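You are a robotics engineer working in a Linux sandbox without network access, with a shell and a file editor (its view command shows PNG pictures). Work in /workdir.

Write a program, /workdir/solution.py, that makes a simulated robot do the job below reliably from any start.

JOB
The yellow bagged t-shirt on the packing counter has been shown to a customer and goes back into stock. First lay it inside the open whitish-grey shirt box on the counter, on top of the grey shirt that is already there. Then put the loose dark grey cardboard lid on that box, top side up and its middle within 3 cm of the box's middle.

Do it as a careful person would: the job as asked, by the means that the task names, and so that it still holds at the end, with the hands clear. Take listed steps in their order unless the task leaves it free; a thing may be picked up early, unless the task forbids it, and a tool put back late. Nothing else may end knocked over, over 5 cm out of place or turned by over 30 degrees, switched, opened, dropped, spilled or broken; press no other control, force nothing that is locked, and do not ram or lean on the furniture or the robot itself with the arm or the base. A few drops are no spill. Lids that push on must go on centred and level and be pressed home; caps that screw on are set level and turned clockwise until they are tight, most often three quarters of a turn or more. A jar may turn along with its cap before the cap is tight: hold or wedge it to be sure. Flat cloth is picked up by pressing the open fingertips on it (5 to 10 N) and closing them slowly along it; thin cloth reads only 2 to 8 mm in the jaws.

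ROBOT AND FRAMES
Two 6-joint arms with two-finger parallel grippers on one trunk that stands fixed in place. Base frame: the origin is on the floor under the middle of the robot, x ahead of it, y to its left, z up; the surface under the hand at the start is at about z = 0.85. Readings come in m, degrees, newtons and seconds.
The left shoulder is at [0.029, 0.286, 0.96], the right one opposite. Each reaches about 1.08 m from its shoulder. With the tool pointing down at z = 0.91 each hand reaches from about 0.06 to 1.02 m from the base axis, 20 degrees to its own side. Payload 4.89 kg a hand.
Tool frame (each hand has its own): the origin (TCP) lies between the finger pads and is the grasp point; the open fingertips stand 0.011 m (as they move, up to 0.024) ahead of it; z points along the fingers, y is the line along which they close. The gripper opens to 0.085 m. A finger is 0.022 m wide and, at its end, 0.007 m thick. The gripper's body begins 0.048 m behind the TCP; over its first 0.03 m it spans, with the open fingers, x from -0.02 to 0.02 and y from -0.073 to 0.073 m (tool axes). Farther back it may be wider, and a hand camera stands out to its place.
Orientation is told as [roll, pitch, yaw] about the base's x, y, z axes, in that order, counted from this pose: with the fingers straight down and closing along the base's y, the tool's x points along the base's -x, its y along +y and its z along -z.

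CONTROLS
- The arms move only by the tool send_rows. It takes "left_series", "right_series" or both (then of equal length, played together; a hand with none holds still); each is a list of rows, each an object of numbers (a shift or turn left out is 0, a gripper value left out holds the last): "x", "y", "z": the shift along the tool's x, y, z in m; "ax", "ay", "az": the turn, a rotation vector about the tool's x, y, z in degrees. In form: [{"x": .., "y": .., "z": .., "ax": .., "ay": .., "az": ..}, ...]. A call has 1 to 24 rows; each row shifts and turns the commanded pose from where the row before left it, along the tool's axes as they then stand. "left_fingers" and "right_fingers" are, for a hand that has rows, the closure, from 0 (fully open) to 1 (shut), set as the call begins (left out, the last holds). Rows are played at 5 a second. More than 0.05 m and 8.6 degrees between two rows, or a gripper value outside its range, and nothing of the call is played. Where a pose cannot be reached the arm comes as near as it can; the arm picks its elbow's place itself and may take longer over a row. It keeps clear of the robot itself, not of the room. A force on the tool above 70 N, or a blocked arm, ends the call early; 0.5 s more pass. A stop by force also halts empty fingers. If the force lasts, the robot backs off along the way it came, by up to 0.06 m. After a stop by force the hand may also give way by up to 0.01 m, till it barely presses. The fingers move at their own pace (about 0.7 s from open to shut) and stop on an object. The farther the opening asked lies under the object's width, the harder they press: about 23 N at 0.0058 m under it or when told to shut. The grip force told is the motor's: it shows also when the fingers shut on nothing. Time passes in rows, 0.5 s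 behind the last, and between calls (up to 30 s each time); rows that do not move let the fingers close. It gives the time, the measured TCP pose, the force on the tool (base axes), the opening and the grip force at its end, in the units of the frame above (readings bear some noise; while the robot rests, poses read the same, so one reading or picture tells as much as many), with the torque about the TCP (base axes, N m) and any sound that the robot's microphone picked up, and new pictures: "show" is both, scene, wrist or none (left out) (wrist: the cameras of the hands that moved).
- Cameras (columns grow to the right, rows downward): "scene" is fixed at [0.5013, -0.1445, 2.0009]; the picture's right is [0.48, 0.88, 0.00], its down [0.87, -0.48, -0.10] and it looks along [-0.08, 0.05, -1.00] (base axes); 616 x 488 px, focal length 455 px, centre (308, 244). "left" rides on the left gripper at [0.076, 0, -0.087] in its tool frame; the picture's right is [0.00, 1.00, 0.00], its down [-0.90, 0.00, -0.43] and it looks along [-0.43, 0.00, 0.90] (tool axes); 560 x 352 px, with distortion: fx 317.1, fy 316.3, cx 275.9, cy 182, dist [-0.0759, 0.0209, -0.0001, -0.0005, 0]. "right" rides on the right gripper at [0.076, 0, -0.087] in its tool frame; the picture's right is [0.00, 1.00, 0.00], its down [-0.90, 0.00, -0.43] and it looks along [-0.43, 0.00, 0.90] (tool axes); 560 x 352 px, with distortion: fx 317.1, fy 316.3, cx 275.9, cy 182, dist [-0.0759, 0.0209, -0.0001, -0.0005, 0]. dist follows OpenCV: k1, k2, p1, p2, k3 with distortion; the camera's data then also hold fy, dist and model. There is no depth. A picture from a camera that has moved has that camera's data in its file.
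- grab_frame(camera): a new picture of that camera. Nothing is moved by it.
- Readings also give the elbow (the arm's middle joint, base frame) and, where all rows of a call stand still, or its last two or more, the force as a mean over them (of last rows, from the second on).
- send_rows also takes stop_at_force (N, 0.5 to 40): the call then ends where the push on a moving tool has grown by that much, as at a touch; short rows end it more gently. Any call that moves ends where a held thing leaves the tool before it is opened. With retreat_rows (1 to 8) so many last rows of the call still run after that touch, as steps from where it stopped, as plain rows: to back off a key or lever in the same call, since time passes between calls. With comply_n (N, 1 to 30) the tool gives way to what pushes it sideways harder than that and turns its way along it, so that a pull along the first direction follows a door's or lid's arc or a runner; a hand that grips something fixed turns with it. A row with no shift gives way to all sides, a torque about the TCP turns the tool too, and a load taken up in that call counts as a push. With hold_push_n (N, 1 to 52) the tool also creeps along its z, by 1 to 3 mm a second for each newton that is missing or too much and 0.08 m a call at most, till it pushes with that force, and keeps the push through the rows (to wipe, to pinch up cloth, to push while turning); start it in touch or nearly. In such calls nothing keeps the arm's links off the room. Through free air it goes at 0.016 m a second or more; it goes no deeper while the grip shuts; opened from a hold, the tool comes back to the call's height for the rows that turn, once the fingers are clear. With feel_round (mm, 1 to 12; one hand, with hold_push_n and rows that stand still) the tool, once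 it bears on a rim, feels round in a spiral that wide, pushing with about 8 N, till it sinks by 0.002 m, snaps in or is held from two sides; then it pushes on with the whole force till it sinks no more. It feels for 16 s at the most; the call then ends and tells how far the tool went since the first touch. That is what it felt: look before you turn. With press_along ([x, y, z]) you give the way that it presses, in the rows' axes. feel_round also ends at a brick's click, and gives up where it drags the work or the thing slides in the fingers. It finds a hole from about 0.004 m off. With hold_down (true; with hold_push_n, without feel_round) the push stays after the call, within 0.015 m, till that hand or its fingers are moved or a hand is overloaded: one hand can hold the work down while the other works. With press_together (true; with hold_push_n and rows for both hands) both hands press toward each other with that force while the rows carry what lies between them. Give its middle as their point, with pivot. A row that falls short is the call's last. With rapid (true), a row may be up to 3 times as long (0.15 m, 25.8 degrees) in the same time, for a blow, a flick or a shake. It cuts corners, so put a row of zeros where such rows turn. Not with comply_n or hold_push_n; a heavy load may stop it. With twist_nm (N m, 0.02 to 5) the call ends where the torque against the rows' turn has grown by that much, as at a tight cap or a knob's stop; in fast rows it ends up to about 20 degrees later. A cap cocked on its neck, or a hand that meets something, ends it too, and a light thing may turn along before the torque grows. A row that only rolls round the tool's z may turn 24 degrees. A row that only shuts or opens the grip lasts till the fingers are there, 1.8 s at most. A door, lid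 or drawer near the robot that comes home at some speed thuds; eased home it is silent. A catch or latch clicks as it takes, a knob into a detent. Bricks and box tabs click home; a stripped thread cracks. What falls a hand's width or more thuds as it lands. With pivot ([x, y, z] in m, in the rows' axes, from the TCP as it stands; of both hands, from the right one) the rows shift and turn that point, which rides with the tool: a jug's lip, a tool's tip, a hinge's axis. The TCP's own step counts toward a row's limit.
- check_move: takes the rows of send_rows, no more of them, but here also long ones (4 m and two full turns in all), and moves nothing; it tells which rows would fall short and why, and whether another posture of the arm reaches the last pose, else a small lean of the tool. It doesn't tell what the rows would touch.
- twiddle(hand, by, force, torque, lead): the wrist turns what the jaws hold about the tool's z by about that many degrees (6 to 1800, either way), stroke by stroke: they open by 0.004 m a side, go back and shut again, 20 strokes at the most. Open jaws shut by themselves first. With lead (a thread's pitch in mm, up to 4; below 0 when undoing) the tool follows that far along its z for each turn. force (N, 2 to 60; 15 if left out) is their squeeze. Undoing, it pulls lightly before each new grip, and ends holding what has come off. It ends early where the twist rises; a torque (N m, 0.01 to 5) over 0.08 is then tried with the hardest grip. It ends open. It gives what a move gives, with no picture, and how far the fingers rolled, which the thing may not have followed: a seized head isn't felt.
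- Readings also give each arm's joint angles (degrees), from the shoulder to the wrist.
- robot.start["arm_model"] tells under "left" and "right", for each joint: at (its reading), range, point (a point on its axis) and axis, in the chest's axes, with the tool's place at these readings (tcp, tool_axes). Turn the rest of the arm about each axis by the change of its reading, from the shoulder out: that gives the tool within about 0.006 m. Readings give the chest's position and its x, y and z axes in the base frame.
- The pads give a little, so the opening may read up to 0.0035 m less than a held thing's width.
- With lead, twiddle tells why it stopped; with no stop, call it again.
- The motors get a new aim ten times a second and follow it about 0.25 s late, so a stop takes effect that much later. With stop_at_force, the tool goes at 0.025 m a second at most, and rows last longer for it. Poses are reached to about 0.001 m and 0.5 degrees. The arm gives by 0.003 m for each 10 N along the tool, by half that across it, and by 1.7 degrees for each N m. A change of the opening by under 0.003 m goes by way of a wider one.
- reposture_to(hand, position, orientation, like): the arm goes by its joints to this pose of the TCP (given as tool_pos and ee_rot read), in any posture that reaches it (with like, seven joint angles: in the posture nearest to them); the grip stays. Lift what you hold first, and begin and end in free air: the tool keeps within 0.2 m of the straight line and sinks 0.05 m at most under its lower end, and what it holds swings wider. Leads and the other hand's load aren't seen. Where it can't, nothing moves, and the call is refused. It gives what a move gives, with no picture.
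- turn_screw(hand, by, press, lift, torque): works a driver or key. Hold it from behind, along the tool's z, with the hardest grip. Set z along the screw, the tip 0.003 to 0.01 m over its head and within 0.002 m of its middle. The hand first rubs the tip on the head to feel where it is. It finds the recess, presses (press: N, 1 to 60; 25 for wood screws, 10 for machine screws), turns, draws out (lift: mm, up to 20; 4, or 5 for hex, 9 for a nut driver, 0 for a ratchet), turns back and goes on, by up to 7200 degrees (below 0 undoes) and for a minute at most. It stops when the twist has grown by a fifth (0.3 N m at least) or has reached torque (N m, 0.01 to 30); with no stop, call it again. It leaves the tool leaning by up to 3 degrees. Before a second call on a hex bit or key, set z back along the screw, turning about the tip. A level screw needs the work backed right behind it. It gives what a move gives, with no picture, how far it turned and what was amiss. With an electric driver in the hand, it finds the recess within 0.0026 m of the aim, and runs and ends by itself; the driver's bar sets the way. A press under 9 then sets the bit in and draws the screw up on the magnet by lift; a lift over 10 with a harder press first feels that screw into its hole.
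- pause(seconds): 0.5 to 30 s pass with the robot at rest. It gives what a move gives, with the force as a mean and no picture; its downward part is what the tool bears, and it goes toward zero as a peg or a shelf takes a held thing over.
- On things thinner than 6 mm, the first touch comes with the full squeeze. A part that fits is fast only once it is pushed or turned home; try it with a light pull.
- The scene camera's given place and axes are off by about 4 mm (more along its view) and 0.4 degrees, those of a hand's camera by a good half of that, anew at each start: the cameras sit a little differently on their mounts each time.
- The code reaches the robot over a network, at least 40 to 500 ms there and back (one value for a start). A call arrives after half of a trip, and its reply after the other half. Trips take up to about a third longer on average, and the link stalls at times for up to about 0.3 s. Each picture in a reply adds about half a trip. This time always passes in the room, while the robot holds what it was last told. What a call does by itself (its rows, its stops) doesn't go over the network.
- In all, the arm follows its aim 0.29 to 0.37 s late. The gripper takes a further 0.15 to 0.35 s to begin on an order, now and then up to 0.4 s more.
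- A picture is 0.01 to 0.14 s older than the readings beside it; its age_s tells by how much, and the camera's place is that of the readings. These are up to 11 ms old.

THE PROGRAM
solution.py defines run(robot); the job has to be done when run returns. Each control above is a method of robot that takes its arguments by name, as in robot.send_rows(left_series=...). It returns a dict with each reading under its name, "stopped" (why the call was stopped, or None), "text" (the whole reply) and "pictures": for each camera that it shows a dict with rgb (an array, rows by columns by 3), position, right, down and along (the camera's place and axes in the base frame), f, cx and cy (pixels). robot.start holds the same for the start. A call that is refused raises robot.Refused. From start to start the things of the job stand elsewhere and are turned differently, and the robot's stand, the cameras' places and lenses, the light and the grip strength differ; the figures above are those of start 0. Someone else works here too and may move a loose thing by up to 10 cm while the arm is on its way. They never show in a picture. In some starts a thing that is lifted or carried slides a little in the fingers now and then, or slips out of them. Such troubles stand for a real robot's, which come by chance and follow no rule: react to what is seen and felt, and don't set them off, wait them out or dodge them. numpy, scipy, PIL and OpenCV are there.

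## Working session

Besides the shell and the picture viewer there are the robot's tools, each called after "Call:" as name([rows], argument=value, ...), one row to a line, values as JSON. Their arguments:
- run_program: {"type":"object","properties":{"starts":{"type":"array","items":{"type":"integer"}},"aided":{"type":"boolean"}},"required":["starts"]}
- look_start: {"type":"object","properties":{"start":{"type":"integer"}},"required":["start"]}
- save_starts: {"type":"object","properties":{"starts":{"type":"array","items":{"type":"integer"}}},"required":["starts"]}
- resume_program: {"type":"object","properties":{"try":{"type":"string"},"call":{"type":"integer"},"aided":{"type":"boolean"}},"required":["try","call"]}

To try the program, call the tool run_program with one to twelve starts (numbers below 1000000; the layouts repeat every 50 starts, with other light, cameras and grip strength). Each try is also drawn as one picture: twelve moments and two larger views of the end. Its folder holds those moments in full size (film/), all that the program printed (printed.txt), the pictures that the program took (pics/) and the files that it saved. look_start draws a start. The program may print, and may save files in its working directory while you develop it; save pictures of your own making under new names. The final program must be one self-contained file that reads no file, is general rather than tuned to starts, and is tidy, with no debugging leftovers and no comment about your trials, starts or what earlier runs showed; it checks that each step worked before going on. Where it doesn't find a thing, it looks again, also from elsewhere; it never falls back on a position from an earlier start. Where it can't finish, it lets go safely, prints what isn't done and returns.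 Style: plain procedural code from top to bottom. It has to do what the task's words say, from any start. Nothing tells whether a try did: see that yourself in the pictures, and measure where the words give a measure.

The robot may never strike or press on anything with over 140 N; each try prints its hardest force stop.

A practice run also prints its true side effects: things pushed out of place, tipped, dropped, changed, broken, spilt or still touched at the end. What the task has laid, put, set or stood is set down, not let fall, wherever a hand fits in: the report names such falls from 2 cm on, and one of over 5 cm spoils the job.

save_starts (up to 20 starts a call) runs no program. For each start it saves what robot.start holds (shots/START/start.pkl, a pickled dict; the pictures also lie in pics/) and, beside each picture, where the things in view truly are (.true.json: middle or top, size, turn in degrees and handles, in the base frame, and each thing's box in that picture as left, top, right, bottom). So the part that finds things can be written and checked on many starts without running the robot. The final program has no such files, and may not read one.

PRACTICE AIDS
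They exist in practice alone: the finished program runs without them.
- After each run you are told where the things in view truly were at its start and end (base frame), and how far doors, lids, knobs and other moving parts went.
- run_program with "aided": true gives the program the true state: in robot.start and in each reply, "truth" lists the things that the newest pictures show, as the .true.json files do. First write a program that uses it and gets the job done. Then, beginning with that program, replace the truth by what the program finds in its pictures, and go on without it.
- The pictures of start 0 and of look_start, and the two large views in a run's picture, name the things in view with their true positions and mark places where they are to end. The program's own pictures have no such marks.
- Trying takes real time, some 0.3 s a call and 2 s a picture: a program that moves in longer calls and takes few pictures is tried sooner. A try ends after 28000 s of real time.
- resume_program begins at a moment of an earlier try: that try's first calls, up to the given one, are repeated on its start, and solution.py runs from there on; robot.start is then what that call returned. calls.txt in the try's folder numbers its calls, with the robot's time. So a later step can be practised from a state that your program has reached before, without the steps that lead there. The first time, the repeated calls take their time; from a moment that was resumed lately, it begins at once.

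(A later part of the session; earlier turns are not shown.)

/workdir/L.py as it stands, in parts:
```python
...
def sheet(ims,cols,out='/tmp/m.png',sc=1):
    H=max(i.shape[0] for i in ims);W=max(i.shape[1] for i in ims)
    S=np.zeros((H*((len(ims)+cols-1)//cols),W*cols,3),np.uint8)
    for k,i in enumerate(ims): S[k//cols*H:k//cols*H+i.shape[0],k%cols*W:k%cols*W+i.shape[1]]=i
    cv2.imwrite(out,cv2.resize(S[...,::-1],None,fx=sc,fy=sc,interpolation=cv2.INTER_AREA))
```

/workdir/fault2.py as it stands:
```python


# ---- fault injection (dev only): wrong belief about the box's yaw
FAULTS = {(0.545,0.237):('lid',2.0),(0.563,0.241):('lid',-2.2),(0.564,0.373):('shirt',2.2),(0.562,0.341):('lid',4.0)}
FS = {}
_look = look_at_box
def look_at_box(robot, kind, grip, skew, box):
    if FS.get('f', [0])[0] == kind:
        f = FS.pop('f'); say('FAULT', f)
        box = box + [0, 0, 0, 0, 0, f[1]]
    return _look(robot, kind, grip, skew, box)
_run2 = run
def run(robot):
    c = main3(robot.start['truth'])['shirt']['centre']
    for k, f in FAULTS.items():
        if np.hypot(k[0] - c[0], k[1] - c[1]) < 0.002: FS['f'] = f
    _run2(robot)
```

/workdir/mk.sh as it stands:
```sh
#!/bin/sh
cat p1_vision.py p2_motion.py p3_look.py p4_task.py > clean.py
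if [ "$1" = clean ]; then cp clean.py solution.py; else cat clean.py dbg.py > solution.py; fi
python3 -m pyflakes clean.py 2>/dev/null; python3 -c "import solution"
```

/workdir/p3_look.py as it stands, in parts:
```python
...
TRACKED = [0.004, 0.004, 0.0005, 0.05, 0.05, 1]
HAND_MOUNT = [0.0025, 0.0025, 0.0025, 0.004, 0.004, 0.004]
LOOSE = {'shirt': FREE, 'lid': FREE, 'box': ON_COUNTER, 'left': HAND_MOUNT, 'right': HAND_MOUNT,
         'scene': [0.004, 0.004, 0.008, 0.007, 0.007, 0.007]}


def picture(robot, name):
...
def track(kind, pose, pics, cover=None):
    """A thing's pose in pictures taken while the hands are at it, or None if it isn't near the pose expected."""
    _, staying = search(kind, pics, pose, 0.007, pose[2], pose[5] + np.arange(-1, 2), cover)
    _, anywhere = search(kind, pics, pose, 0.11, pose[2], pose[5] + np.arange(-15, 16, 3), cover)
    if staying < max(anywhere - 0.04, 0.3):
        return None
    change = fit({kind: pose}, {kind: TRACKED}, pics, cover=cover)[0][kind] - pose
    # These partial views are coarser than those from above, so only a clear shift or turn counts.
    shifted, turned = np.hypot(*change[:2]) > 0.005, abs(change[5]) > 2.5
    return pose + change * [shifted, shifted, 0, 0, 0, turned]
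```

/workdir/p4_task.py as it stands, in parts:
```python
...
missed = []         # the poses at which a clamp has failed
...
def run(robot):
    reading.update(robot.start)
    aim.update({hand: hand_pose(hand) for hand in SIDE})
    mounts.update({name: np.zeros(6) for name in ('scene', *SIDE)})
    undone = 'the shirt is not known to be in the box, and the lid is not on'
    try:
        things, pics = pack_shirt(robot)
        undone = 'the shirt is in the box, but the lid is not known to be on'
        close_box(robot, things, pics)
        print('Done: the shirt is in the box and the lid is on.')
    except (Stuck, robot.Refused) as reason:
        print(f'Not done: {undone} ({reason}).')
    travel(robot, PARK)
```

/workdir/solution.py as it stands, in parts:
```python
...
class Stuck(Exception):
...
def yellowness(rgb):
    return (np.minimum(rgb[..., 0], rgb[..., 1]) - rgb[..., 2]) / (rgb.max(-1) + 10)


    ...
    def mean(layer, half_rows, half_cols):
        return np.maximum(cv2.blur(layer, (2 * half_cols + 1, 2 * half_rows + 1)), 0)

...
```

Call:
run_program(starts=[331,334,338,224,300,226], aided=true)

```text
start 331: the program ran to its end; ended at 379 s after 177 calls; force stops 0; side effects: none; picture: runs/032_start331/film.png
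truly, at the start (base frame, m): bagged t-shirt middle [0.545, 0.237, 0.863], turned 111.0 degrees; dark-lidded Brindleshaw shirt box top [0.652, -0.04, 0.853], turned -86.0 degrees; dark-lidded Brindleshaw shirt box lid middle [0.58, -0.37, 0.908], turned 90.0 degrees; dark-lidded Brindleshaw shirt box middle [0.652, -0.04, 0.892], turned -86.0 degrees; black-marked Brivenn t-shirt carton middle [0.58, -0.37, 0.886], turned 90.0 degrees; bagged t-shirt middle [0.652, -0.04, 0.867], turned -86.0 degrees
truly, at the end (base frame, m): dark-lidded Brindleshaw shirt box lid middle [0.652, -0.042, 0.92], turned 95.0 degrees; dark-lidded Brindleshaw shirt box middle [0.652, -0.042, 0.892], turned -86.0 degrees
truly, parts that move: cash box key turns from 0 (shut) to 90 (open) degrees: 0 at the start, 0 to 0 on the way, 0 at the end; cash box lid turns from 0 (shut) to 105 (open) degrees: -0 at the start, -0 to -0 on the way, -0 at the end; top packing counter drawer slides from 0 (shut) to 488 (open) mm: 0 at the start, 0 to 0 on the way, 0 at the end
Done: the shirt is in the box and the lid is on.

start 334: the program ran to its end; ended at 713 s after 492 calls; force stops 0; side effects: none; picture: runs/032_start334/film.png
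truly, at the start (base frame, m): bagged t-shirt middle [0.563, 0.241, 0.863], turned 76.0 degrees; dark-lidded Brindleshaw shirt box top [0.591, -0.056, 0.853], turned 97.0 degrees; dark-lidded Brindleshaw shirt box lid middle [0.63, -0.37, 0.908], turned 90.0 degrees; dark-lidded Brindleshaw shirt box middle [0.591, -0.056, 0.892], turned 97.0 degrees; black-marked Brivenn t-shirt carton middle [0.63, -0.37, 0.886], turned 90.0 degrees; bagged t-shirt middle [0.591, -0.056, 0.867], turned 97.0 degrees; lid middle [0.95, 0.15, 1.06], turned -90.0 degrees
truly, at the end (base frame, m): dark-lidded Brindleshaw shirt box lid middle [0.591, -0.057, 0.92], turned 97.0 degrees; dark-lidded Brindleshaw shirt box middle [0.592, -0.056, 0.892], turned 97.0 degrees
truly, parts that move: cash box key turns from 0 (shut) to 90 (open) degrees: 0 at the start, 0 to 0 on the way, 0 at the end; cash box lid turns from 0 (shut) to 105 (open) degrees: -0 at the start, -0 to -0 on the way, -0 at the end; top packing counter drawer slides from 0 (shut) to 488 (open) mm: 0 at the start, 0 to 0 on the way, 0 at the end
Done: the shirt is in the box and the lid is on.

start 338: the program ran to its end; ended at 274 s after 136 calls; force stops 0; side effects: none; picture: runs/032_start338/film.png
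truly, at the start (base frame, m): bagged t-shirt middle [0.564, 0.373, 0.863], turned 94.0 degrees; dark-lidded Brindleshaw shirt box top [0.558, 0.057, 0.853], turned 69.0 degrees; dark-lidded Brindleshaw shirt box lid middle [0.53, -0.32, 0.908], turned 90.0 degrees; dark-lidded Brindleshaw shirt box middle [0.558, 0.057, 0.892], turned 69.0 degrees; lid middle [0.85, 0.2, 1.06], turned -90.0 degrees; black-marked Brivenn t-shirt carton middle [0.53, -0.32, 0.886], turned 90.0 degrees; tumbler middle [0.85, 0.32, 0.896], turned -90.0 degrees; bagged t-shirt middle [0.558, 0.057, 0.867], turned 69.0 degrees; pen pot middle [0.86, 0.46, 0.899], turned -90.0 degrees; ink pad middle [0.743, -0.22, 0.858], turned -90.0 degrees; water bottle middle [0.85, 0.2, 0.956], turned -90.0 degrees; iron cord middle [0.874, 0.574, 0.901]; handkerchief middle [0.529, 0.682, 0.863]; tabletop ironing board middle [0.53, 0.68, 0.856], turned 90.0 degrees; tape dispenser middle [0.86, -0.02, 0.886], turned -90.0 degrees
truly, at the end (base frame, m): dark-lidded Brindleshaw shirt box lid middle [0.559, 0.057, 0.92], turned 69.0 degrees; dark-lidded Brindleshaw shirt box middle [0.558, 0.057, 0.892], turned 69.0 degrees; shop scale tare button middle [0.506, -0.86, 0.914], slid to -0.0 (shut 0.0, open 0.002); handkerchief middle [0.529, 0.682, 0.863]; tabletop ironing board middle [0.53, 0.68, 0.856], turned 90.0 degrees
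truly, parts that move: cash box lid turns from 0 (shut) to 105 (open) degrees: -0 at the start, -0 to -0 on the way, -0 at the end; cash box key turns from 0 (shut) to 90 (open) degrees: 0 at the start, 0 to 0 on the way, 0 at the end; top packing counter drawer slides from 0 (shut) to 488 (open) mm: 0 at the start, 0 to 0 on the way, 0 at the end; shop scale tare button slides from 0 (shut) to 2 (open) mm: -0 at the start, -0 to -0 on the way, -0 at the end
Done: the shirt is in the box and the lid is on.

start 224: the program ran to its end; ended at 411 s after 161 calls; force stops 0; side effects: none; picture: runs/032_start224/film.png
truly, at the start (base frame, m): bagged t-shirt middle [0.562, 0.341, 0.863], turned -89.0 degrees; dark-lidded Brindleshaw shirt box top [0.582, 0.017, 0.853], turned 82.0 degrees; dark-lidded Brindleshaw shirt box lid middle [0.58, -0.32, 0.908], turned 90.0 degrees; dark-lidded Brindleshaw shirt box middle [0.582, 0.017, 0.892], turned 82.0 degrees; black-marked Brivenn t-shirt carton middle [0.58, -0.32, 0.886], turned 90.0 degrees; bagged t-shirt middle [0.582, 0.017, 0.867], turned 82.0 degrees; water bottle middle [0.9, 0.2, 0.956], turned -90.0 degrees; tumbler middle [0.9, 0.32, 0.896], turned -90.0 degrees
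truly, at the end (base frame, m): dark-lidded Brindleshaw shirt box lid middle [0.583, 0.017, 0.92], turned 82.0 degrees; dark-lidded Brindleshaw shirt box middle [0.582, 0.017, 0.892], turned 82.0 degrees
truly, parts that move: cash box key turns from 0 (shut) to 90 (open) degrees: 0 at the start, 0 to 0 on the way, 0 at the end; cash box lid turns from 0 (shut) to 105 (open) degrees: -0 at the start, -0 to -0 on the way, -0 at the end; shop scale tare button slides from 0 (shut) to 2 (open) mm: -0 at the start, -0 to -0 on the way, -0 at the end; top packing counter drawer slides from 0 (shut) to 488 (open) mm: 0 at the start, 0 to 0 on the way, 0 at the end
Done: the shirt is in the box and the lid is on.

start 300: the program ran to its end; ended at 376 s after 171 calls; force stops 0; side effects: none; picture: runs/032_start300/film.png
truly, at the start (base frame, m): bagged t-shirt middle [0.451, 0.286, 0.863], turned 89.0 degrees; dark-lidded Brindleshaw shirt box top [0.442, -0.024, 0.853], turned -2.0 degrees; dark-lidded Brindleshaw shirt box lid middle [0.53, -0.37, 0.908], turned 90.0 degrees; dark-lidded Brindleshaw shirt box middle [0.442, -0.024, 0.892], turned -2.0 degrees; black-marked Brivenn t-shirt carton middle [0.53, -0.37, 0.886], turned 90.0 degrees; bagged t-shirt middle [0.442, -0.024, 0.867], turned -2.0 degrees; water bottle middle [0.85, 0.15, 0.956], turned -90.0 degrees; tumbler middle [0.85, 0.27, 0.896], turned -90.0 degrees
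truly, at the end (base frame, m): dark-lidded Brindleshaw shirt box lid middle [0.441, -0.024, 0.92], turned 178.0 degrees; dark-lidded Brindleshaw shirt box middle [0.442, -0.024, 0.892], turned -2.0 degrees; handkerchief middle [0.529, 0.632, 0.863]; tabletop ironing board middle [0.53, 0.63, 0.856], turned 90.0 degrees
truly, parts that move: cash box key turns from 0 (shut) to 90 (open) degrees: 0 at the start, 0 to 0 on the way, 0 at the end; cash box lid turns from 0 (shut) to 105 (open) degrees: -0 at the start, -0 to -0 on the way, -0 at the end; top packing counter drawer slides from 0 (shut) to 488 (open) mm: 0 at the start, 0 to 0 on the way, 0 at the end
Done: the shirt is in the box and the lid is on.

start 226: the program ran to its end; ended at 369 s after 163 calls; force stops 0; side effects: none; picture: runs/032_start226/film.png
truly, at the start (base frame, m): bagged t-shirt middle [0.643, 0.273, 0.863], turned 152.0 degrees; dark-lidded Brindleshaw shirt box top [0.58, -0.039, 0.853], turned 90.0 degrees; dark-lidded Brindleshaw shirt box lid middle [0.53, -0.32, 0.908], turned 90.0 degrees; dark-lidded Brindleshaw shirt box middle [0.58, -0.039, 0.892], turned 90.0 degrees; black-marked Brivenn t-shirt carton middle [0.53, -0.32, 0.886], turned 90.0 degrees; lid middle [0.85, 0.2, 1.06], turned -90.0 degrees; bagged t-shirt middle [0.58, -0.039, 0.867], turned 90.0 degrees; water bottle middle [0.85, 0.2, 0.956], turned -90.0 degrees
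truly, at the end (base frame, m): dark-lidded Brindleshaw shirt box lid middle [0.578, -0.04, 0.92], turned 90.0 degrees; dark-lidded Brindleshaw shirt box middle [0.58, -0.039, 0.892], turned 90.0 degrees; shop scale tare button middle [0.506, -0.86, 0.914], slid to -0.0 (shut 0.0, open 0.002); handkerchief middle [0.529, 0.682, 0.863]; tabletop ironing board middle [0.53, 0.68, 0.856], turned 90.0 degrees
truly, parts that move: shop scale tare button slides from 0 (shut) to 2 (open) mm: -0 at the start, -0 to -0 on the way, -0 at the end; cash box key turns from 0 (shut) to 90 (open) degrees: 0 at the start, 0 to 0 on the way, 0 at the end; cash box lid turns from 0 (shut) to 105 (open) degrees: -0 at the start, -0 to -0 on the way, -0 at the end
Done: the shirt is in the box and the lid is on.
```

```bash
cd /workdir && ./mk.sh clean; for s in 331 334 338 224 300 226; do echo "== $s: lowers $(grep -c 'lower ->' runs/032_start$s/log.txt)"; grep -E "FAULT|TRACK|set_in|look_at_box -> None" runs/032_start$s/log.txt | cut -c1-100; done; echo; awk '/FAULT/{f=1} f' runs/032_start334/log.txt | grep -E "lower|SURVEY|track|fit box" | cut -c1-110 | head -40
```

```text
== 331: lowers 6
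 205.2 set_in -> True F 14.8 -2.4 half 0.0875
 291.4 FAULT ('lid', 2.0)
 347.9 set_in -> True F 15.5 4.9 half 0.1169
== 334: lowers 37
 130.1 set_in -> True F 15.3 -1.4 half 0.0875
 216.4 FAULT ('lid', -2.2)
 289.3 set_in -> False F 13.2 9.6 half 0.1170
 428.1 set_in -> False F 15.2 8.2 half 0.1172
 561.4 set_in -> False F 17.7 7.2 half 0.1171
 682.6 set_in -> True F 14.8 -0.8 half 0.1170
== 338: lowers 2
  93.9 FAULT ('shirt', 2.2)
 130.7 set_in -> True F 13.9 -1.9 half 0.0875
 245.3 set_in -> True F 13.5 5.2 half 0.1171
== 224: lowers 2
 239.2 set_in -> True F 15.5 -0.8 half 0.0876
 336.3 FAULT ('lid', 4.0)
 347.0 TRACK box shifted box[0.8 0.5 2.2 | -0.0 0.0 0.7 tilt0][0. 0. 0.]
 377.4 set_in -> True F 13.4 -0.7 half 0.1170
== 300: lowers 2
 215.3 set_in -> True F 12.9 -1.6 half 0.0875
 343.2 set_in -> True F 16.0 1.4 half 0.1168
== 226: lowers 2
 217.1 set_in -> True F 13.2 -1.4 half 0.0878
 339.2 set_in -> True F 16.6 6.4 half 0.1172

 225.5 track lid[-1.1 0.4 -2.1 | -0.1 0.2 0.1 tilt1]
 225.5 track box[0.3 -0.2 0.6 | -0.1 -0.0 -2.0 tilt0]
 225.5   fit box[0.1 -0.7 0.6 | -0.1 -0.0 0.3 tilt0][29  5 29 11]
 237.2 lower -> 0.9655994544758758 F 14.1 13.5 half 0.1170
 244.0 lower -> 0.965587726952215 F 14.7 11.7 half 0.1169
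 251.1 lower -> 0.9649864234343426 F 17.0 11.0 half 0.1171
 257.9 lower -> 0.9648157613089386 F 12.9 11.7 half 0.1171
 263.5 lower -> 0.9650747592062457 F 14.0 6.8 half 0.1169
 270.2 lower -> 0.9635566726306037 F 13.1 11.5 half 0.1172
 275.9 lower -> 0.9639355922771877 F 15.1 5.0 half 0.1169
 282.4 lower -> 0.9638048745932837 F 13.3 5.5 half 0.1171
 289.3 lower -> 0.9636577732195666 F 13.2 9.6 half 0.1170
 303.5 lower -> 0.9623419926731646 F 14.0 11.1 half 0.1170
 326.3 SURVEY 3 lid[-0.5 -0.5 0.4 | 0.0 0.0 0.2 tilt0]
 346.4 track lid[-0.5 -0.5 -0.3 | 0.0 0.0 0.2 tilt0]
 358.9 track lid[-1.2 -0.1 -0.9 | 0.4 0.1 0.3 tilt0]
 358.9 track box[0.3 -0.2 0.6 | -0.1 -0.0 -2.0 tilt0]
 358.9   fit box[-0.1 0.2 -0.1 | -0.1 -0.0 -0.1 tilt0][30  9 11 30]
 370.4 lower -> 0.9662177405180604 F 14.1 12.3 half 0.1170
 376.1 lower -> 0.9653707367919159 F 13.4 12.7 half 0.1170
 382.9 lower -> 0.9650062800733639 F 17.6 13.2 half 0.1168
 389.7 lower -> 0.965269238977217 F 13.8 8.0 half 0.1169
 395.3 lower -> 0.965265090168786 F 13.7 7.0 half 0.1169
 401.0 lower -> 0.9654824545695565 F 14.3 5.2 half 0.1170
 408.1 lower -> 0.9639044533979408 F 12.2 11.4 half 0.1171
 418.9 lower -> 0.9633056236597048 F 15.6 14.2 half 0.1171
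 428.1 lower -> 0.9637097715491797 F 15.2 8.2 half 0.1172
 446.2 lower -> 0.9638650108875817 F 15.6 16.4 half 0.1172
 468.2 SURVEY 3 lid[-0.6 -0.7 0.2 | 0.0 0.0 0.4 tilt0]
 486.2 track lid[-0.6 -0.7 -0.1 | 0.0 0.0 0.4 tilt0]
 498.6 track lid[-1.3 -0.2 -0.7 | -0.5 0.0 1.0 tilt1]
 498.6 track box[0.3 -0.2 0.6 | -0.1 -0.0 -2.0 tilt0]
 498.6   fit box[0.6 -1.0 0.6 | -0.1 -0.0 0.3 tilt0][30  4 28 11]
 509.7 lower -> 0.968076462584619 F 13.9 9.9 half 0.1173
 514.4 lower -> 0.9680200111836623 F 12.8 10.6 half 0.1170
 519.6 lower -> 0.968088194286051 F 12.5 8.7 half 0.1171
 525.5 lower -> 0.9653836154211449 F 12.1 11.1 half 0.1173
 531.2 lower -> 0.9652917981170446 F 13.0 11.8 half 0.1171
 541.8 lower -> 0.9651539469993851 F 15.6 11.3 half 0.1172
 548.7 lower -> 0.9655305756625513 F 13.6 7.1 half 0.1172
```

```bash
cd /workdir && python3 - <<'E'
s=open('p3_look.py').read()
a="    shifted, turned = np.hypot(*change[:2]) > 0.005, abs(change[5]) > 2.5\n"
assert a in s
s=s.replace(a,"    shifted, turned = np.hypot(*change[:2]) > 0.005, abs(change[5]) > CLEAR_TURN[kind]\n")
a="HAND_MOUNT = ["
s=s.replace("""         'scene': [0.004, 0.004, 0.008, 0.007, 0.007, 0.007]}
""","""         'scene': [0.004, 0.004, 0.008, 0.007, 0.007, 0.007]}
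CLEAR_TURN = {'shirt': 2.5, 'lid': 2.5, 'box': 1.2}     # more for the things that the pads keep square
""")
open('p3_look.py','w').write(s)
E
./mk.sh; cat fault2.py >> solution.py; python3 -c "import solution"
```

```text
(no output)
```

Call:
run_program(starts=[334,331,300], aided=true)

```text
start 334: the program ran to its end; ended at 282 s after 135 calls; force stops 0; side effects: none; picture: runs/033_start334/film.png
truly, at the start (base frame, m): bagged t-shirt middle [0.563, 0.241, 0.863], turned 76.0 degrees; dark-lidded Brindleshaw shirt box top [0.591, -0.056, 0.853], turned 97.0 degrees; dark-lidded Brindleshaw shirt box lid middle [0.63, -0.37, 0.908], turned 90.0 degrees; dark-lidded Brindleshaw shirt box middle [0.591, -0.056, 0.892], turned 97.0 degrees; black-marked Brivenn t-shirt carton middle [0.63, -0.37, 0.886], turned 90.0 degrees; bagged t-shirt middle [0.591, -0.056, 0.867], turned 97.0 degrees; lid middle [0.95, 0.15, 1.06], turned -90.0 degrees
truly, at the end (base frame, m): dark-lidded Brindleshaw shirt box lid middle [0.592, -0.056, 0.92], turned 97.0 degrees; dark-lidded Brindleshaw shirt box middle [0.591, -0.056, 0.892], turned 97.0 degrees
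truly, parts that move: cash box key turns from 0 (shut) to 90 (open) degrees: 0 at the start, 0 to 0 on the way, 0 at the end; cash box lid turns from 0 (shut) to 105 (open) degrees: -0 at the start, -0 to -0 on the way, -0 at the end; top packing counter drawer slides from 0 (shut) to 488 (open) mm: 0 at the start, 0 to 0 on the way, 0 at the end
Done: the shirt is in the box and the lid is on.

start 331: the program ran to its end; ended at 365 s after 155 calls; force stops 0; side effects: none; picture: runs/033_start331/film.png
truly, at the start (base frame, m): bagged t-shirt middle [0.545, 0.237, 0.863], turned 111.0 degrees; dark-lidded Brindleshaw shirt box top [0.652, -0.04, 0.853], turned -86.0 degrees; dark-lidded Brindleshaw shirt box lid middle [0.58, -0.37, 0.908], turned 90.0 degrees; dark-lidded Brindleshaw shirt box middle [0.652, -0.04, 0.892], turned -86.0 degrees; black-marked Brivenn t-shirt carton middle [0.58, -0.37, 0.886], turned 90.0 degrees; bagged t-shirt middle [0.652, -0.04, 0.867], turned -86.0 degrees
truly, at the end (base frame, m): dark-lidded Brindleshaw shirt box lid middle [0.65, -0.038, 0.92], turned 93.0 degrees; dark-lidded Brindleshaw shirt box middle [0.651, -0.038, 0.892], turned -86.0 degrees
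truly, parts that move: cash box key turns from 0 (shut) to 90 (open) degrees: 0 at the start, 0 to 0 on the way, 0 at the end; cash box lid turns from 0 (shut) to 105 (open) degrees: -0 at the start, -0 to -0 on the way, -0 at the end; top packing counter drawer slides from 0 (shut) to 488 (open) mm: 0 at the start, 0 to 0 on the way, 0 at the end
Done: the shirt is in the box and the lid is on.

start 300: the program ran to its end; ended at 384 s after 171 calls; force stops 0; side effects: none; picture: runs/033_start300/film.png
truly, at the start (base frame, m): bagged t-shirt middle [0.451, 0.286, 0.863], turned 89.0 degrees; dark-lidded Brindleshaw shirt box top [0.442, -0.024, 0.853], turned -2.0 degrees; dark-lidded Brindleshaw shirt box lid middle [0.53, -0.37, 0.908], turned 90.0 degrees; dark-lidded Brindleshaw shirt box middle [0.442, -0.024, 0.892], turned -2.0 degrees; black-marked Brivenn t-shirt carton middle [0.53, -0.37, 0.886], turned 90.0 degrees; bagged t-shirt middle [0.442, -0.024, 0.867], turned -2.0 degrees; water bottle middle [0.85, 0.15, 0.956], turned -90.0 degrees; tumbler middle [0.85, 0.27, 0.896], turned -90.0 degrees
truly, at the end (base frame, m): dark-lidded Brindleshaw shirt box lid middle [0.441, -0.023, 0.92], turned 177.0 degrees; dark-lidded Brindleshaw shirt box middle [0.442, -0.024, 0.892], turned -2.0 degrees; handkerchief middle [0.529, 0.632, 0.863]; tabletop ironing board middle [0.53, 0.63, 0.856], turned 90.0 degrees
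truly, parts that move: cash box key turns from 0 (shut) to 90 (open) degrees: 0 at the start, 0 to 0 on the way, 0 at the end; cash box lid turns from 0 (shut) to 105 (open) degrees: -0 at the start, -0 to -0 on the way, -0 at the end; top packing counter drawer slides from 0 (shut) to 488 (open) mm: 0 at the start, 0 to 0 on the way, 0 at the end
Done: the shirt is in the box and the lid is on.
```

```bash
cd /workdir && for s in 334 331 300; do echo -n "$s: lowers $(grep -c 'lower ->' runs/033_start$s/log.txt); "; done; echo
python3 - <<'E'
s=open('p4_task.py').read()
a="    undone = 'the shirt is not known to be in the box, and the lid is not on'\n"
assert a in s
s=s.replace(a,"    missed.clear()\n"+a)
open('p4_task.py','w').write(s)
E
./mk.sh clean; wc -l solution.py; awk 'length>119{print FNR": "length}' solution.py
grep -nE "truth|open\(|pickle|DBG|FAULT|debug|sleep|start [0-9]|trial|print\(" solution.py
python3 - <<'E'
import ast,re
src=open('solution.py').read();t=ast.parse(src)
names=[n.name for n in t.body if isinstance(n,(ast.FunctionDef,ast.ClassDef))]+[x.id for n in t.body if isinstance(n,ast.Assign) for g in n.targets for x in ast.walk(g) if isinstance(x,ast.Name)]
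print('unused:',[n for n in names if len(re.findall(r'\b'+n+r'\b',src))<2])
E
sed -n '/^LEAN/,/^def pad_depth/p;/^def plan_grip/,/^def slide/p;/^def clamp(/,/^def carry/p' solution.py; md5sum solution.py
```

```text
334: lowers 2; 331: lowers 2; 300: lowers 2; 
917 solution.py
914:        print('Done: the shirt is in the box and the lid is on.')
916:        print(f'Not done: {undone} ({reason}).')
unused: []
LEAN = 12.0         # of each hand, away from the thing
SKEW = 12.0         # at a thing that lies crosswise, each hand is also tipped toward its own arm
JAWS = 0.06         # the opening while a thing is clamped
TIP = 0.0187        # the fingertips stand this far ahead of the TCP at that opening
HOVER = 0.005       # the inner fingertips stay this far over a clamped thing
SQUEEZE = 15.0      # N
LIFTED = 0.965      # a carried thing's underside is at this height
ROOM = 0.005        # the least gap for an outer finger next to the box
WORKTOP = 0.455     # farther than this from the counter's front edge stand tall things, some too clear to be seen
SLIDE_COST = {'shirt': 1, 'lid': 30}        # per m: the lid drags along what it rests on

missed = []         # the poses at which a clamp has failed


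def pad_depth(skew):
def plan_grip(kind, things, pics):
    """Where to clamp a thing (where it lies, or else the best place to slide it to), and with what skew."""
    start, box = things[kind], things['box']
    is_taken, edge = clutter_map(kind, start, pics)
    length, width = HALF[kind]
    body, tips, hands = patch((-length, length), (-width, width)), beside(kind, 0.02, 0.02), beside(kind, 0.06, 0.07)
    wrists = patch((-0.11, 0.06), (-width - 0.09, width + 0.09))
    low = start[2] < COUNTER + 0.05
    grips = [(pose, skew) for pose in both_ways(start) for skew in (0, SKEW * np.sign(pose[5]))]
    best, least = None, np.inf
    for shift in sorted(patch((-0.25, 0.25), (-0.2, 0.2)), key=np.linalg.norm):
        slid = np.linalg.norm(shift) > 0.001
        effort = SLIDE_COST[kind] * np.linalg.norm(shift) + 0.05 * slid
        if effort >= least:
            break
        for pose, skew in grips:
            pose = pose + [*shift, 0, 0, 0]
            spare = min(finger_room(kind, pose, box) - ROOM, -strain(kind, pose, skew))
            if spare < 0.008 * slid or (slid and pose[0] < edge + 0.07):
                continue
            cost = effort + 0.14 * bool(skew) + low * (2 * is_taken(to_world(pose, tips)).mean()
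                                                       + 0.3 * is_taken(to_world(pose, hands)).mean())
            cost += 10 * max(to_world(pose, wrists)[:, 0].max() - edge - WORKTOP, 0)
            cost += 0.15 * sum(apart(pose, other) < 0.03 for other in missed)
            if slid:
                swept = to_world(pose, body) - np.linspace(0, 1, 6)[:-1, None, None] * shift
                if distance_to('box', box, swept).min() < min(0.01, distance_to('box', box, swept[0] - shift).min()):
                    continue
                cost += 0.02 * max(is_taken(points).sum() for points in swept)
            if cost < least:
                best, least = (pose, skew), cost
    if best is None:
        raise Stuck(f'there is no room to take hold of the {kind}')
    return best


def slide(robot, kind, start, goal):
def clamp(robot, kind, pose, skew, box):
    """Clamp a thing between the hands.  Gives its pose in the frame of the pads, or None."""
    gap = np.clip(finger_room(kind, pose, box) - 0.002, 0.003, 0.008)
    wide = clamp_poses(kind, pose, skew, 0.03)
    above = {hand: drawn_in(hand, at_height(wide[hand], CLEAR)) for hand in SIDE}
    if not travel(robot, above, opening=JAWS, rest=1):
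        return None
    if move(robot, clamp_poses(kind, raised(pose, 0.1), skew, gap), stop_at_force=8):
        return None
    stopped = move(robot, clamp_poses(kind, raised(pose, -0.012), skew, gap), stop_at_force=5)
    higher = to_local(pose, pads())[:, 2].min() + pad_depth(skew) + 0.0005
    if not stopped or abs(higher) > 0.009:
        return None
    pose = raised(pose, higher)
    hovering = clamp_poses(kind, raised(pose, HOVER), skew, gap)
    reach(robot, hovering)
    settle(robot, hovering)
    pose = track(kind, pose, pictures(robot, 'scene', *SIDE))
    if pose is None:
        return None
    if not squeeze(robot, kind):
        let_go(robot)
        return None
    return grip_on(pose)


def carry(robot, kind, grip, *goals):
02875a89d79c59d9f7b0075608af9521  solution.py
```

Call:
run_program(starts=[40,41,42,43,44,45,46,47,48,49], aided=false)

```text
start 40: the program ran to its end; ended at 366 s after 160 calls; force stops 0; side effects: none; picture: runs/034_start40/film.png
truly, at the start (base frame, m): bagged t-shirt middle [0.635, 0.398, 0.863], turned -97.0 degrees; dark-lidded Brindleshaw shirt box top [0.562, 0.155, 0.853], turned 90.0 degrees; dark-lidded Brindleshaw shirt box lid middle [0.58, -0.27, 0.908], turned 90.0 degrees; dark-lidded Brindleshaw shirt box middle [0.562, 0.155, 0.892], turned 90.0 degrees; black-marked Brivenn t-shirt carton middle [0.58, -0.27, 0.886], turned 90.0 degrees; bagged t-shirt middle [0.562, 0.155, 0.867], turned 90.0 degrees
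truly, at the end (base frame, m): dark-lidded Brindleshaw shirt box lid middle [0.562, 0.154, 0.92], turned 90.0 degrees; dark-lidded Brindleshaw shirt box middle [0.562, 0.155, 0.892], turned 90.0 degrees; shop scale tare button middle [0.556, -0.81, 0.914], slid to -0.0 (shut 0.0, open 0.002)
truly, parts that move: cash box key turns from 0 (shut) to 90 (open) degrees: 0 at the start, 0 to 0 on the way, 0 at the end; cash box lid turns from 0 (shut) to 105 (open) degrees: -0 at the start, -0 to -0 on the way, -0 at the end; top packing counter drawer slides from 0 (shut) to 488 (open) mm: 0 at the start, 0 to 0 on the way, 0 at the end; shop scale tare button slides from 0 (shut) to 2 (open) mm: -0 at the start, -0 to -0 on the way, -0 at the end
Done: the shirt is in the box and the lid is on.

start 41: the program ran to its end; ended at 313 s after 138 calls; force stops 0; side effects: none; picture: runs/034_start41/film.png
truly, at the start (base frame, m): bagged t-shirt middle [0.489, 0.287, 0.863], turned 15.0 degrees; dark-lidded Brindleshaw shirt box top [0.623, 0.0, 0.853], turned 90.0 degrees; dark-lidded Brindleshaw shirt box lid middle [0.53, -0.32, 0.908], turned 90.0 degrees; dark-lidded Brindleshaw shirt box middle [0.623, 0.0, 0.892], turned 90.0 degrees; black-marked Brivenn t-shirt carton middle [0.53, -0.32, 0.886], turned 90.0 degrees; cash box key middle [0.706, -0.459, 0.886], turned to 0.0 degrees (shut 0.0, open 90.0); cash box lid middle [0.791, -0.46, 0.913], turned to -0.0 degrees (shut 0.0, open 105.0); ink pad middle [0.853, -0.22, 0.858], turned -90.0 degrees; lid middle [0.85, 0.2, 1.06], turned -90.0 degrees; cash box middle [0.79, -0.46, 0.88], turned 90.0 degrees; bagged t-shirt middle [0.623, 0.0, 0.867], turned 90.0 degrees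; water bottle middle [0.85, 0.2, 0.956], turned -90.0 degrees; tape dispenser middle [0.86, -0.02, 0.886], turned -90.0 degrees
truly, at the end (base frame, m): dark-lidded Brindleshaw shirt box lid middle [0.623, 0.0, 0.92], turned 90.0 degrees; dark-lidded Brindleshaw shirt box middle [0.623, 0.001, 0.892], turned 90.0 degrees; shop scale tare button middle [0.506, -0.86, 0.914], slid to -0.0 (shut 0.0, open 0.002); handkerchief middle [0.529, 0.682, 0.863]; tabletop ironing board middle [0.53, 0.68, 0.856], turned 90.0 degrees
truly, parts that move: cash box key turns from 0 (shut) to 90 (open) degrees: 0 at the start, 0 to 0 on the way, 0 at the end; cash box lid turns from 0 (shut) to 105 (open) degrees: -0 at the start, -0 to -0 on the way, -0 at the end; top packing counter drawer slides from 0 (shut) to 488 (open) mm: 0 at the start, 0 to 0 on the way, 0 at the end; shop scale tare button slides from 0 (shut) to 2 (open) mm: -0 at the start, -0 to -0 on the way, -0 at the end
Done: the shirt is in the box and the lid is on.

start 42: the program ran to its end; ended at 305 s after 134 calls; force stops 0; side effects: none; picture: runs/034_start42/film.png
truly, at the start (base frame, m): bagged t-shirt middle [0.572, 0.293, 0.863], turned 70.0 degrees; dark-lidded Brindleshaw shirt box top [0.502, -0.011, 0.853], turned -100.0 degrees; dark-lidded Brindleshaw shirt box lid middle [0.53, -0.32, 0.908], turned 90.0 degrees; dark-lidded Brindleshaw shirt box middle [0.502, -0.011, 0.892], turned -100.0 degrees; bagged t-shirt middle [0.502, -0.011, 0.867], turned -100.0 degrees; water bottle middle [0.85, 0.2, 0.956], turned -90.0 degrees; tumbler middle [0.85, 0.32, 0.896], turned -90.0 degrees; cash box key middle [0.706, -0.459, 0.886], turned to 0.0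 degrees (shut 0.0, open 90.0); ink pad middle [0.753, -0.22, 0.858], turned -90.0 degrees
truly, at the end (base frame, m): dark-lidded Brindleshaw shirt box lid middle [0.502, -0.012, 0.92], turned 80.0 degrees; dark-lidded Brindleshaw shirt box middle [0.502, -0.011, 0.892], turned -100.0 degrees; shop scale tare button middle [0.506, -0.86, 0.914], slid to -0.0 (shut 0.0, open 0.002); handkerchief middle [0.529, 0.682, 0.863]; tabletop ironing board middle [0.53, 0.68, 0.856], turned 90.0 degrees
truly, parts that move: cash box key turns from 0 (shut) to 90 (open) degrees: 0 at the start, 0 to 0 on the way, 0 at the end; cash box lid turns from 0 (shut) to 105 (open) degrees: -0 at the start, -0 to -0 on the way, -0 at the end; top packing counter drawer slides from 0 (shut) to 488 (open) mm: 0 at the start, 0 to 0 on the way, 0 at the end; shop scale tare button slides from 0 (shut) to 2 (open) mm: -0 at the start, -0 to -0 on the way, -0 at the end
Done: the shirt is in the box and the lid is on.

start 43: the program ran to its end; ended at 316 s after 135 calls; force stops 0; side effects: none; picture: runs/034_start43/film.png
truly, at the start (base frame, m): bagged t-shirt middle [0.515, 0.346, 0.863], turned 71.0 degrees; dark-lidded Brindleshaw shirt box top [0.633, 0.07, 0.853], turned -95.0 degrees; dark-lidded Brindleshaw shirt box lid middle [0.58, -0.32, 0.908], turned 90.0 degrees; dark-lidded Brindleshaw shirt box middle [0.633, 0.07, 0.892], turned -95.0 degrees; black-marked Brivenn t-shirt carton middle [0.58, -0.32, 0.886], turned 90.0 degrees; ink pad middle [0.824, -0.22, 0.858], turned -90.0 degrees; cash box key middle [0.756, -0.459, 0.886], turned to 0.0 degrees (shut 0.0, open 90.0); cash box lid middle [0.841, -0.46, 0.913], turned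 to -0.0 degrees (shut 0.0, open 105.0); cash box middle [0.84, -0.46, 0.88], turned 90.0 degrees; lid middle [0.9, 0.2, 1.06], turned -90.0 degrees; bagged t-shirt middle [0.633, 0.07, 0.867], turned -95.0 degrees
truly, at the end (base frame, m): dark-lidded Brindleshaw shirt box lid middle [0.631, 0.07, 0.92], turned 84.0 degrees; dark-lidded Brindleshaw shirt box middle [0.633, 0.069, 0.892], turned -95.0 degrees
truly, parts that move: cash box key turns from 0 (shut) to 90 (open) degrees: 0 at the start, 0 to 0 on the way, 0 at the end; cash box lid turns from 0 (shut) to 105 (open) degrees: -0 at the start, -0 to -0 on the way, -0 at the end; top packing counter drawer slides from 0 (shut) to 488 (open) mm: 0 at the start, 0 to 0 on the way, 0 at the end
Done: the shirt is in the box and the lid is on.

start 44: the program ran to its end; ended at 440 s after 174 calls; force stops 0; side effects: none; picture: runs/034_start44/film.png
truly, at the start (base frame, m): bagged t-shirt middle [0.627, 0.418, 0.863], turned -89.0 degrees; dark-lidded Brindleshaw shirt box top [0.624, 0.16, 0.853], turned 92.0 degrees; dark-lidded Brindleshaw shirt box lid middle [0.63, -0.27, 0.908], turned 90.0 degrees; dark-lidded Brindleshaw shirt box middle [0.624, 0.16, 0.892], turned 92.0 degrees; bagged t-shirt middle [0.624, 0.16, 0.867], turned 92.0 degrees; black-marked Brivenn t-shirt carton middle [0.63, -0.27, 0.886], turned 90.0 degrees
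truly, at the end (base frame, m): dark-lidded Brindleshaw shirt box lid middle [0.625, 0.162, 0.92], turned 91.0 degrees
truly, parts that move: cash box key turns from 0 (shut) to 90 (open) degrees: 0 at the start, 0 to 0 on the way, 0 at the end; cash box lid turns from 0 (shut) to 105 (open) degrees: -0 at the start, -0 to -0 on the way, -0 at the end; top packing counter drawer slides from 0 (shut) to 488 (open) mm: 0 at the start, 0 to 0 on the way, 0 at the end
Done: the shirt is in the box and the lid is on.

start 45: the program ran to its end; ended at 480 s after 198 calls; force stops 0; side effects: none; picture: runs/034_start45/film.png
truly, at the start (base frame, m): bagged t-shirt middle [0.566, 0.4, 0.863], turned 107.0 degrees; dark-lidded Brindleshaw shirt box top [0.612, 0.062, 0.853], turned 4.0 degrees; dark-lidded Brindleshaw shirt box lid middle [0.58, -0.27, 0.908], turned 90.0 degrees; dark-lidded Brindleshaw shirt box middle [0.612, 0.062, 0.892], turned 4.0 degrees; black-marked Brivenn t-shirt carton middle [0.58, -0.27, 0.886], turned 90.0 degrees; lid middle [0.9, 0.25, 1.06], turned -90.0 degrees; bagged t-shirt middle [0.612, 0.062, 0.867], turned 4.0 degrees; water bottle middle [0.9, 0.25, 0.956], turned -90.0 degrees; tumbler middle [0.9, 0.37, 0.896], turned -90.0 degrees; ink pad middle [0.822, -0.17, 0.858], turned -90.0 degrees; pen pot middle [0.91, 0.51, 0.899], turned -90.0 degrees; handkerchief middle [0.579, 0.732, 0.863]; tabletop ironing board middle [0.58, 0.73, 0.856], turned 90.0 degrees; cash box key middle [0.756, -0.409, 0.886], turned to 0.0 degrees (shut 0.0, open 90.0); iron cord middle [0.924, 0.624, 0.901]
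truly, at the end (base frame, m): dark-lidded Brindleshaw shirt box lid middle [0.616, 0.064, 0.92], turned 3.0 degrees; dark-lidded Brindleshaw shirt box middle [0.616, 0.063, 0.892], turned 4.0 degrees; shop scale tare button middle [0.556, -0.81, 0.914], slid to -0.0 (shut 0.0, open 0.002)
truly, parts that move: cash box key turns from 0 (shut) to 90 (open) degrees: 0 at the start, 0 to 0 on the way, 0 at the end; cash box lid turns from 0 (shut) to 105 (open) degrees: -0 at the start, -0 to -0 on the way, -0 at the end; top packing counter drawer slides from 0 (shut) to 488 (open) mm: 0 at the start, 0 to 0 on the way, 0 at the end; shop scale tare button slides from 0 (shut) to 2 (open) mm: -0 at the start, -0 to -0 on the way, -0 at the end
Done: the shirt is in the box and the lid is on.

start 46: the program ran to its end; ended at 281 s after 131 calls; force stops 0; side effects: none; picture: runs/034_start46/film.png
truly, at the start (base frame, m): bagged t-shirt middle [0.439, 0.301, 0.863], turned 171.0 degrees; dark-lidded Brindleshaw shirt box top [0.469, -0.044, 0.853], turned -88.0 degrees; dark-lidded Brindleshaw shirt box lid middle [0.53, -0.32, 0.908], turned 90.0 degrees; dark-lidded Brindleshaw shirt box middle [0.469, -0.044, 0.892], turned -88.0 degrees; lid middle [0.85, 0.2, 1.06], turned -90.0 degrees; bagged t-shirt middle [0.469, -0.044, 0.867], turned -88.0 degrees; water bottle middle [0.85, 0.2, 0.956], turned -90.0 degrees; cash box key middle [0.706, -0.459, 0.886], turned to 0.0 degrees (shut 0.0, open 90.0); cash box lid middle [0.791, -0.46, 0.913], turned to -0.0 degrees (shut 0.0, open 105.0); tumbler middle [0.85, 0.32, 0.896], turned -90.0 degrees
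truly, at the end (base frame, m): dark-lidded Brindleshaw shirt box lid middle [0.471, -0.042, 0.92], turned 91.0 degrees; dark-lidded Brindleshaw shirt box middle [0.469, -0.042, 0.892], turned -88.0 degrees; shop scale tare button middle [0.506, -0.86, 0.914], slid to -0.0 (shut 0.0, open 0.002); handkerchief middle [0.529, 0.682, 0.863]; tabletop ironing board middle [0.53, 0.68, 0.856], turned 90.0 degrees
truly, parts that move: cash box key turns from 0 (shut) to 90 (open) degrees: 0 at the start, 0 to 0 on the way, 0 at the end; cash box lid turns from 0 (shut) to 105 (open) degrees: -0 at the start, -0 to -0 on the way, -0 at the end; top packing counter drawer slides from 0 (shut) to 488 (open) mm: 0 at the start, 0 to 0 on the way, 0 at the end; shop scale tare button slides from 0 (shut) to 2 (open) mm: -0 at the start, -0 to -0 on the way, -0 at the end
Done: the shirt is in the box and the lid is on.

start 47: the program ran to its end; ended at 360 s after 155 calls; force stops 0; side effects: none; picture: runs/034_start47/film.png
truly, at the start (base frame, m): bagged t-shirt middle [0.714, 0.271, 0.863], turned 93.0 degrees; dark-lidded Brindleshaw shirt box top [0.619, 0.011, 0.853], turned -78.0 degrees; dark-lidded Brindleshaw shirt box lid middle [0.63, -0.37, 0.908], turned 90.0 degrees; dark-lidded Brindleshaw shirt box middle [0.619, 0.011, 0.892], turned -78.0 degrees; black-marked Brivenn t-shirt carton middle [0.63, -0.37, 0.886], turned 90.0 degrees; cash box key middle [0.806, -0.509, 0.886], turned to 0.0 degrees (shut 0.0, open 90.0); bagged t-shirt middle [0.619, 0.011, 0.867], turned -78.0 degrees; cash box lid middle [0.891, -0.51, 0.913], turned to -0.0 degrees (shut 0.0, open 105.0); lid middle [0.95, 0.15, 1.06], turned -90.0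 degrees; cash box middle [0.89, -0.51, 0.88], turned 90.0 degrees
truly, at the end (base frame, m): dark-lidded Brindleshaw shirt box lid middle [0.618, 0.014, 0.92], turned 101.0 degrees; dark-lidded Brindleshaw shirt box middle [0.618, 0.013, 0.892], turned -78.0 degrees
truly, parts that move: cash box key turns from 0 (shut) to 90 (open) degrees: 0 at the start, 0 to 0 on the way, 0 at the end; cash box lid turns from 0 (shut) to 105 (open) degrees: -0 at the start, -0 to -0 on the way, -0 at the end; top packing counter drawer slides from 0 (shut) to 488 (open) mm: 0 at the start, 0 to 0 on the way, 0 at the end
Done: the shirt is in the box and the lid is on.

start 48: the program ran to its end; ended at 408 s after 158 calls; force stops 0; side effects: none; picture: runs/034_start48/film.png
truly, at the start (base frame, m): bagged t-shirt middle [0.465, 0.357, 0.863], turned -163.0 degrees; dark-lidded Brindleshaw shirt box top [0.609, 0.05, 0.853], turned 90.0 degrees; dark-lidded Brindleshaw shirt box lid middle [0.53, -0.27, 0.908], turned 90.0 degrees; dark-lidded Brindleshaw shirt box middle [0.609, 0.05, 0.892], turned 90.0 degrees; black-marked Brivenn t-shirt carton middle [0.53, -0.27, 0.886], turned 90.0 degrees; lid middle [0.85, 0.25, 1.06], turned -90.0 degrees; cash box key middle [0.706, -0.409, 0.886], turned to 0.0 degrees (shut 0.0, open 90.0); bagged t-shirt middle [0.609, 0.05, 0.867], turned 90.0 degrees; water bottle middle [0.85, 0.25, 0.956], turned -90.0 degrees; cash box lid middle [0.791, -0.41, 0.913], turned to -0.0 degrees (shut 0.0, open 105.0); ink pad middle [0.839, -0.17, 0.858], turned -90.0 degrees; tumbler middle [0.85, 0.37, 0.896], turned -90.0 degrees; pen pot middle [0.86, 0.51, 0.899], turned -90.0 degrees; cash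 box middle [0.79, -0.41, 0.88], turned 90.0 degrees
truly, at the end (base frame, m): dark-lidded Brindleshaw shirt box lid middle [0.609, 0.05, 0.92], turned 89.0 degrees; dark-lidded Brindleshaw shirt box middle [0.608, 0.05, 0.892], turned 90.0 degrees; shop scale tare button middle [0.507, -0.81, 0.914], slid to -0.0 (shut 0.0, open 0.002)
truly, parts that move: cash box key turns from 0 (shut) to 90 (open) degrees: 0 at the start, 0 to 0 on the way, 0 at the end; cash box lid turns from 0 (shut) to 105 (open) degrees: -0 at the start, -0 to -0 on the way, -0 at the end; top packing counter drawer slides from 0 (shut) to 488 (open) mm: 0 at the start, 0 to 0 on the way, 0 at the end; shop scale tare button slides from 0 (shut) to 2 (open) mm: -0 at the start, -0 to -0 on the way, -0 at the end
Done: the shirt is in the box and the lid is on.

start 49: the program ran to its end; ended at 282 s after 129 calls; force stops 0; side effects: none; picture: runs/034_start49/film.png
truly, at the start (base frame, m): bagged t-shirt middle [0.558, 0.319, 0.863], turned 105.0 degrees; dark-lidded Brindleshaw shirt box top [0.582, -0.002, 0.853], turned 67.0 degrees; dark-lidded Brindleshaw shirt box lid middle [0.53, -0.32, 0.908], turned 90.0 degrees; dark-lidded Brindleshaw shirt box middle [0.582, -0.002, 0.892], turned 67.0 degrees; lid middle [0.85, 0.2, 1.06], turned -90.0 degrees; bagged t-shirt middle [0.582, -0.002, 0.867], turned 67.0 degrees; water bottle middle [0.85, 0.2, 0.956], turned -90.0 degrees; tumbler middle [0.85, 0.32, 0.896], turned -90.0 degrees; cash box key middle [0.706, -0.459, 0.886], turned to 0.0 degrees (shut 0.0, open 90.0)
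truly, at the end (base frame, m): dark-lidded Brindleshaw shirt box lid middle [0.582, -0.002, 0.92], turned 67.0 degrees; dark-lidded Brindleshaw shirt box middle [0.582, -0.002, 0.892], turned 67.0 degrees; shop scale tare button middle [0.506, -0.86, 0.914], slid to -0.0 (shut 0.0, open 0.002); handkerchief middle [0.529, 0.682, 0.863]; tabletop ironing board middle [0.53, 0.68, 0.856], turned 90.0 degrees
truly, parts that move: cash box key turns from 0 (shut) to 90 (open) degrees: 0 at the start, 0 to 0 on the way, 0 at the end; cash box lid turns from 0 (shut) to 105 (open) degrees: -0 at the start, -0 to -0 on the way, -0 at the end; iron heat dial turns from 0 (shut) to 270 (open) degrees: 0 at the start, 0 to 0 on the way, 0 at the end; top packing counter drawer slides from 0 (shut) to 488 (open) mm: 0 at the start, 0 to 0 on the way, 0 at the end; shop scale tare button slides from 0 (shut) to 2 (open) mm: -0 at the start, -0 to -0 on the way, -0 at the end
Done: the shirt is in the box and the lid is on.
```

```bash
cd /workdir; cat > /tmp/c.py <<'E'
import sys;sys.path.insert(0,'/workdir')
from L import *
A=[];B=[]
for s in range(40,50):
    fs=sorted(f for f in glob.glob(f'runs/034_start{s}/pics/*.png') if 'scene' not in f)
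    ims=[cv2.imread(f)[...,::-1].astype(np.float32) for f in fs]
    y=[(yellowness(i)>0.35).mean() for i in ims]
    k=max(i for i in range(len(ims)-6) if y[i]>0.08 and y[i]<0.4)
    for out,i in((A,k),(B,len(ims)-1)):
        im=cv2.resize(ims[i].astype(np.uint8),(280,176),interpolation=cv2.INTER_AREA).copy()
        cv2.putText(im,str(s),(4,18),0,0.6,(255,0,0),2);out.append(im)
sheet(A[:5]+B[:5]+A[5:]+B[5:],5)
E
python3 /tmp/c.py; md5sum solution.py; grep -ciE "left the tool|thud" runs/034_start4*/calls.txt | tr '\n' ' '; head -3 runs/034_start45/calls.txt | cut -c1-200
```

```text
02875a89d79c59d9f7b0075608af9521  solution.py
runs/034_start40/calls.txt:0 runs/034_start41/calls.txt:0 runs/034_start42/calls.txt:0 runs/034_start43/calls.txt:0 runs/034_start44/calls.txt:0 runs/034_start45/calls.txt:0 runs/034_start46/calls.txt:0 runs/034_start47/calls.txt:0 runs/034_start48/calls.txt:0 runs/034_start49/calls.txt:0 1 1.5 s send_rows
2 5.8 s send_rows
3 6.0 s grab_frame
```

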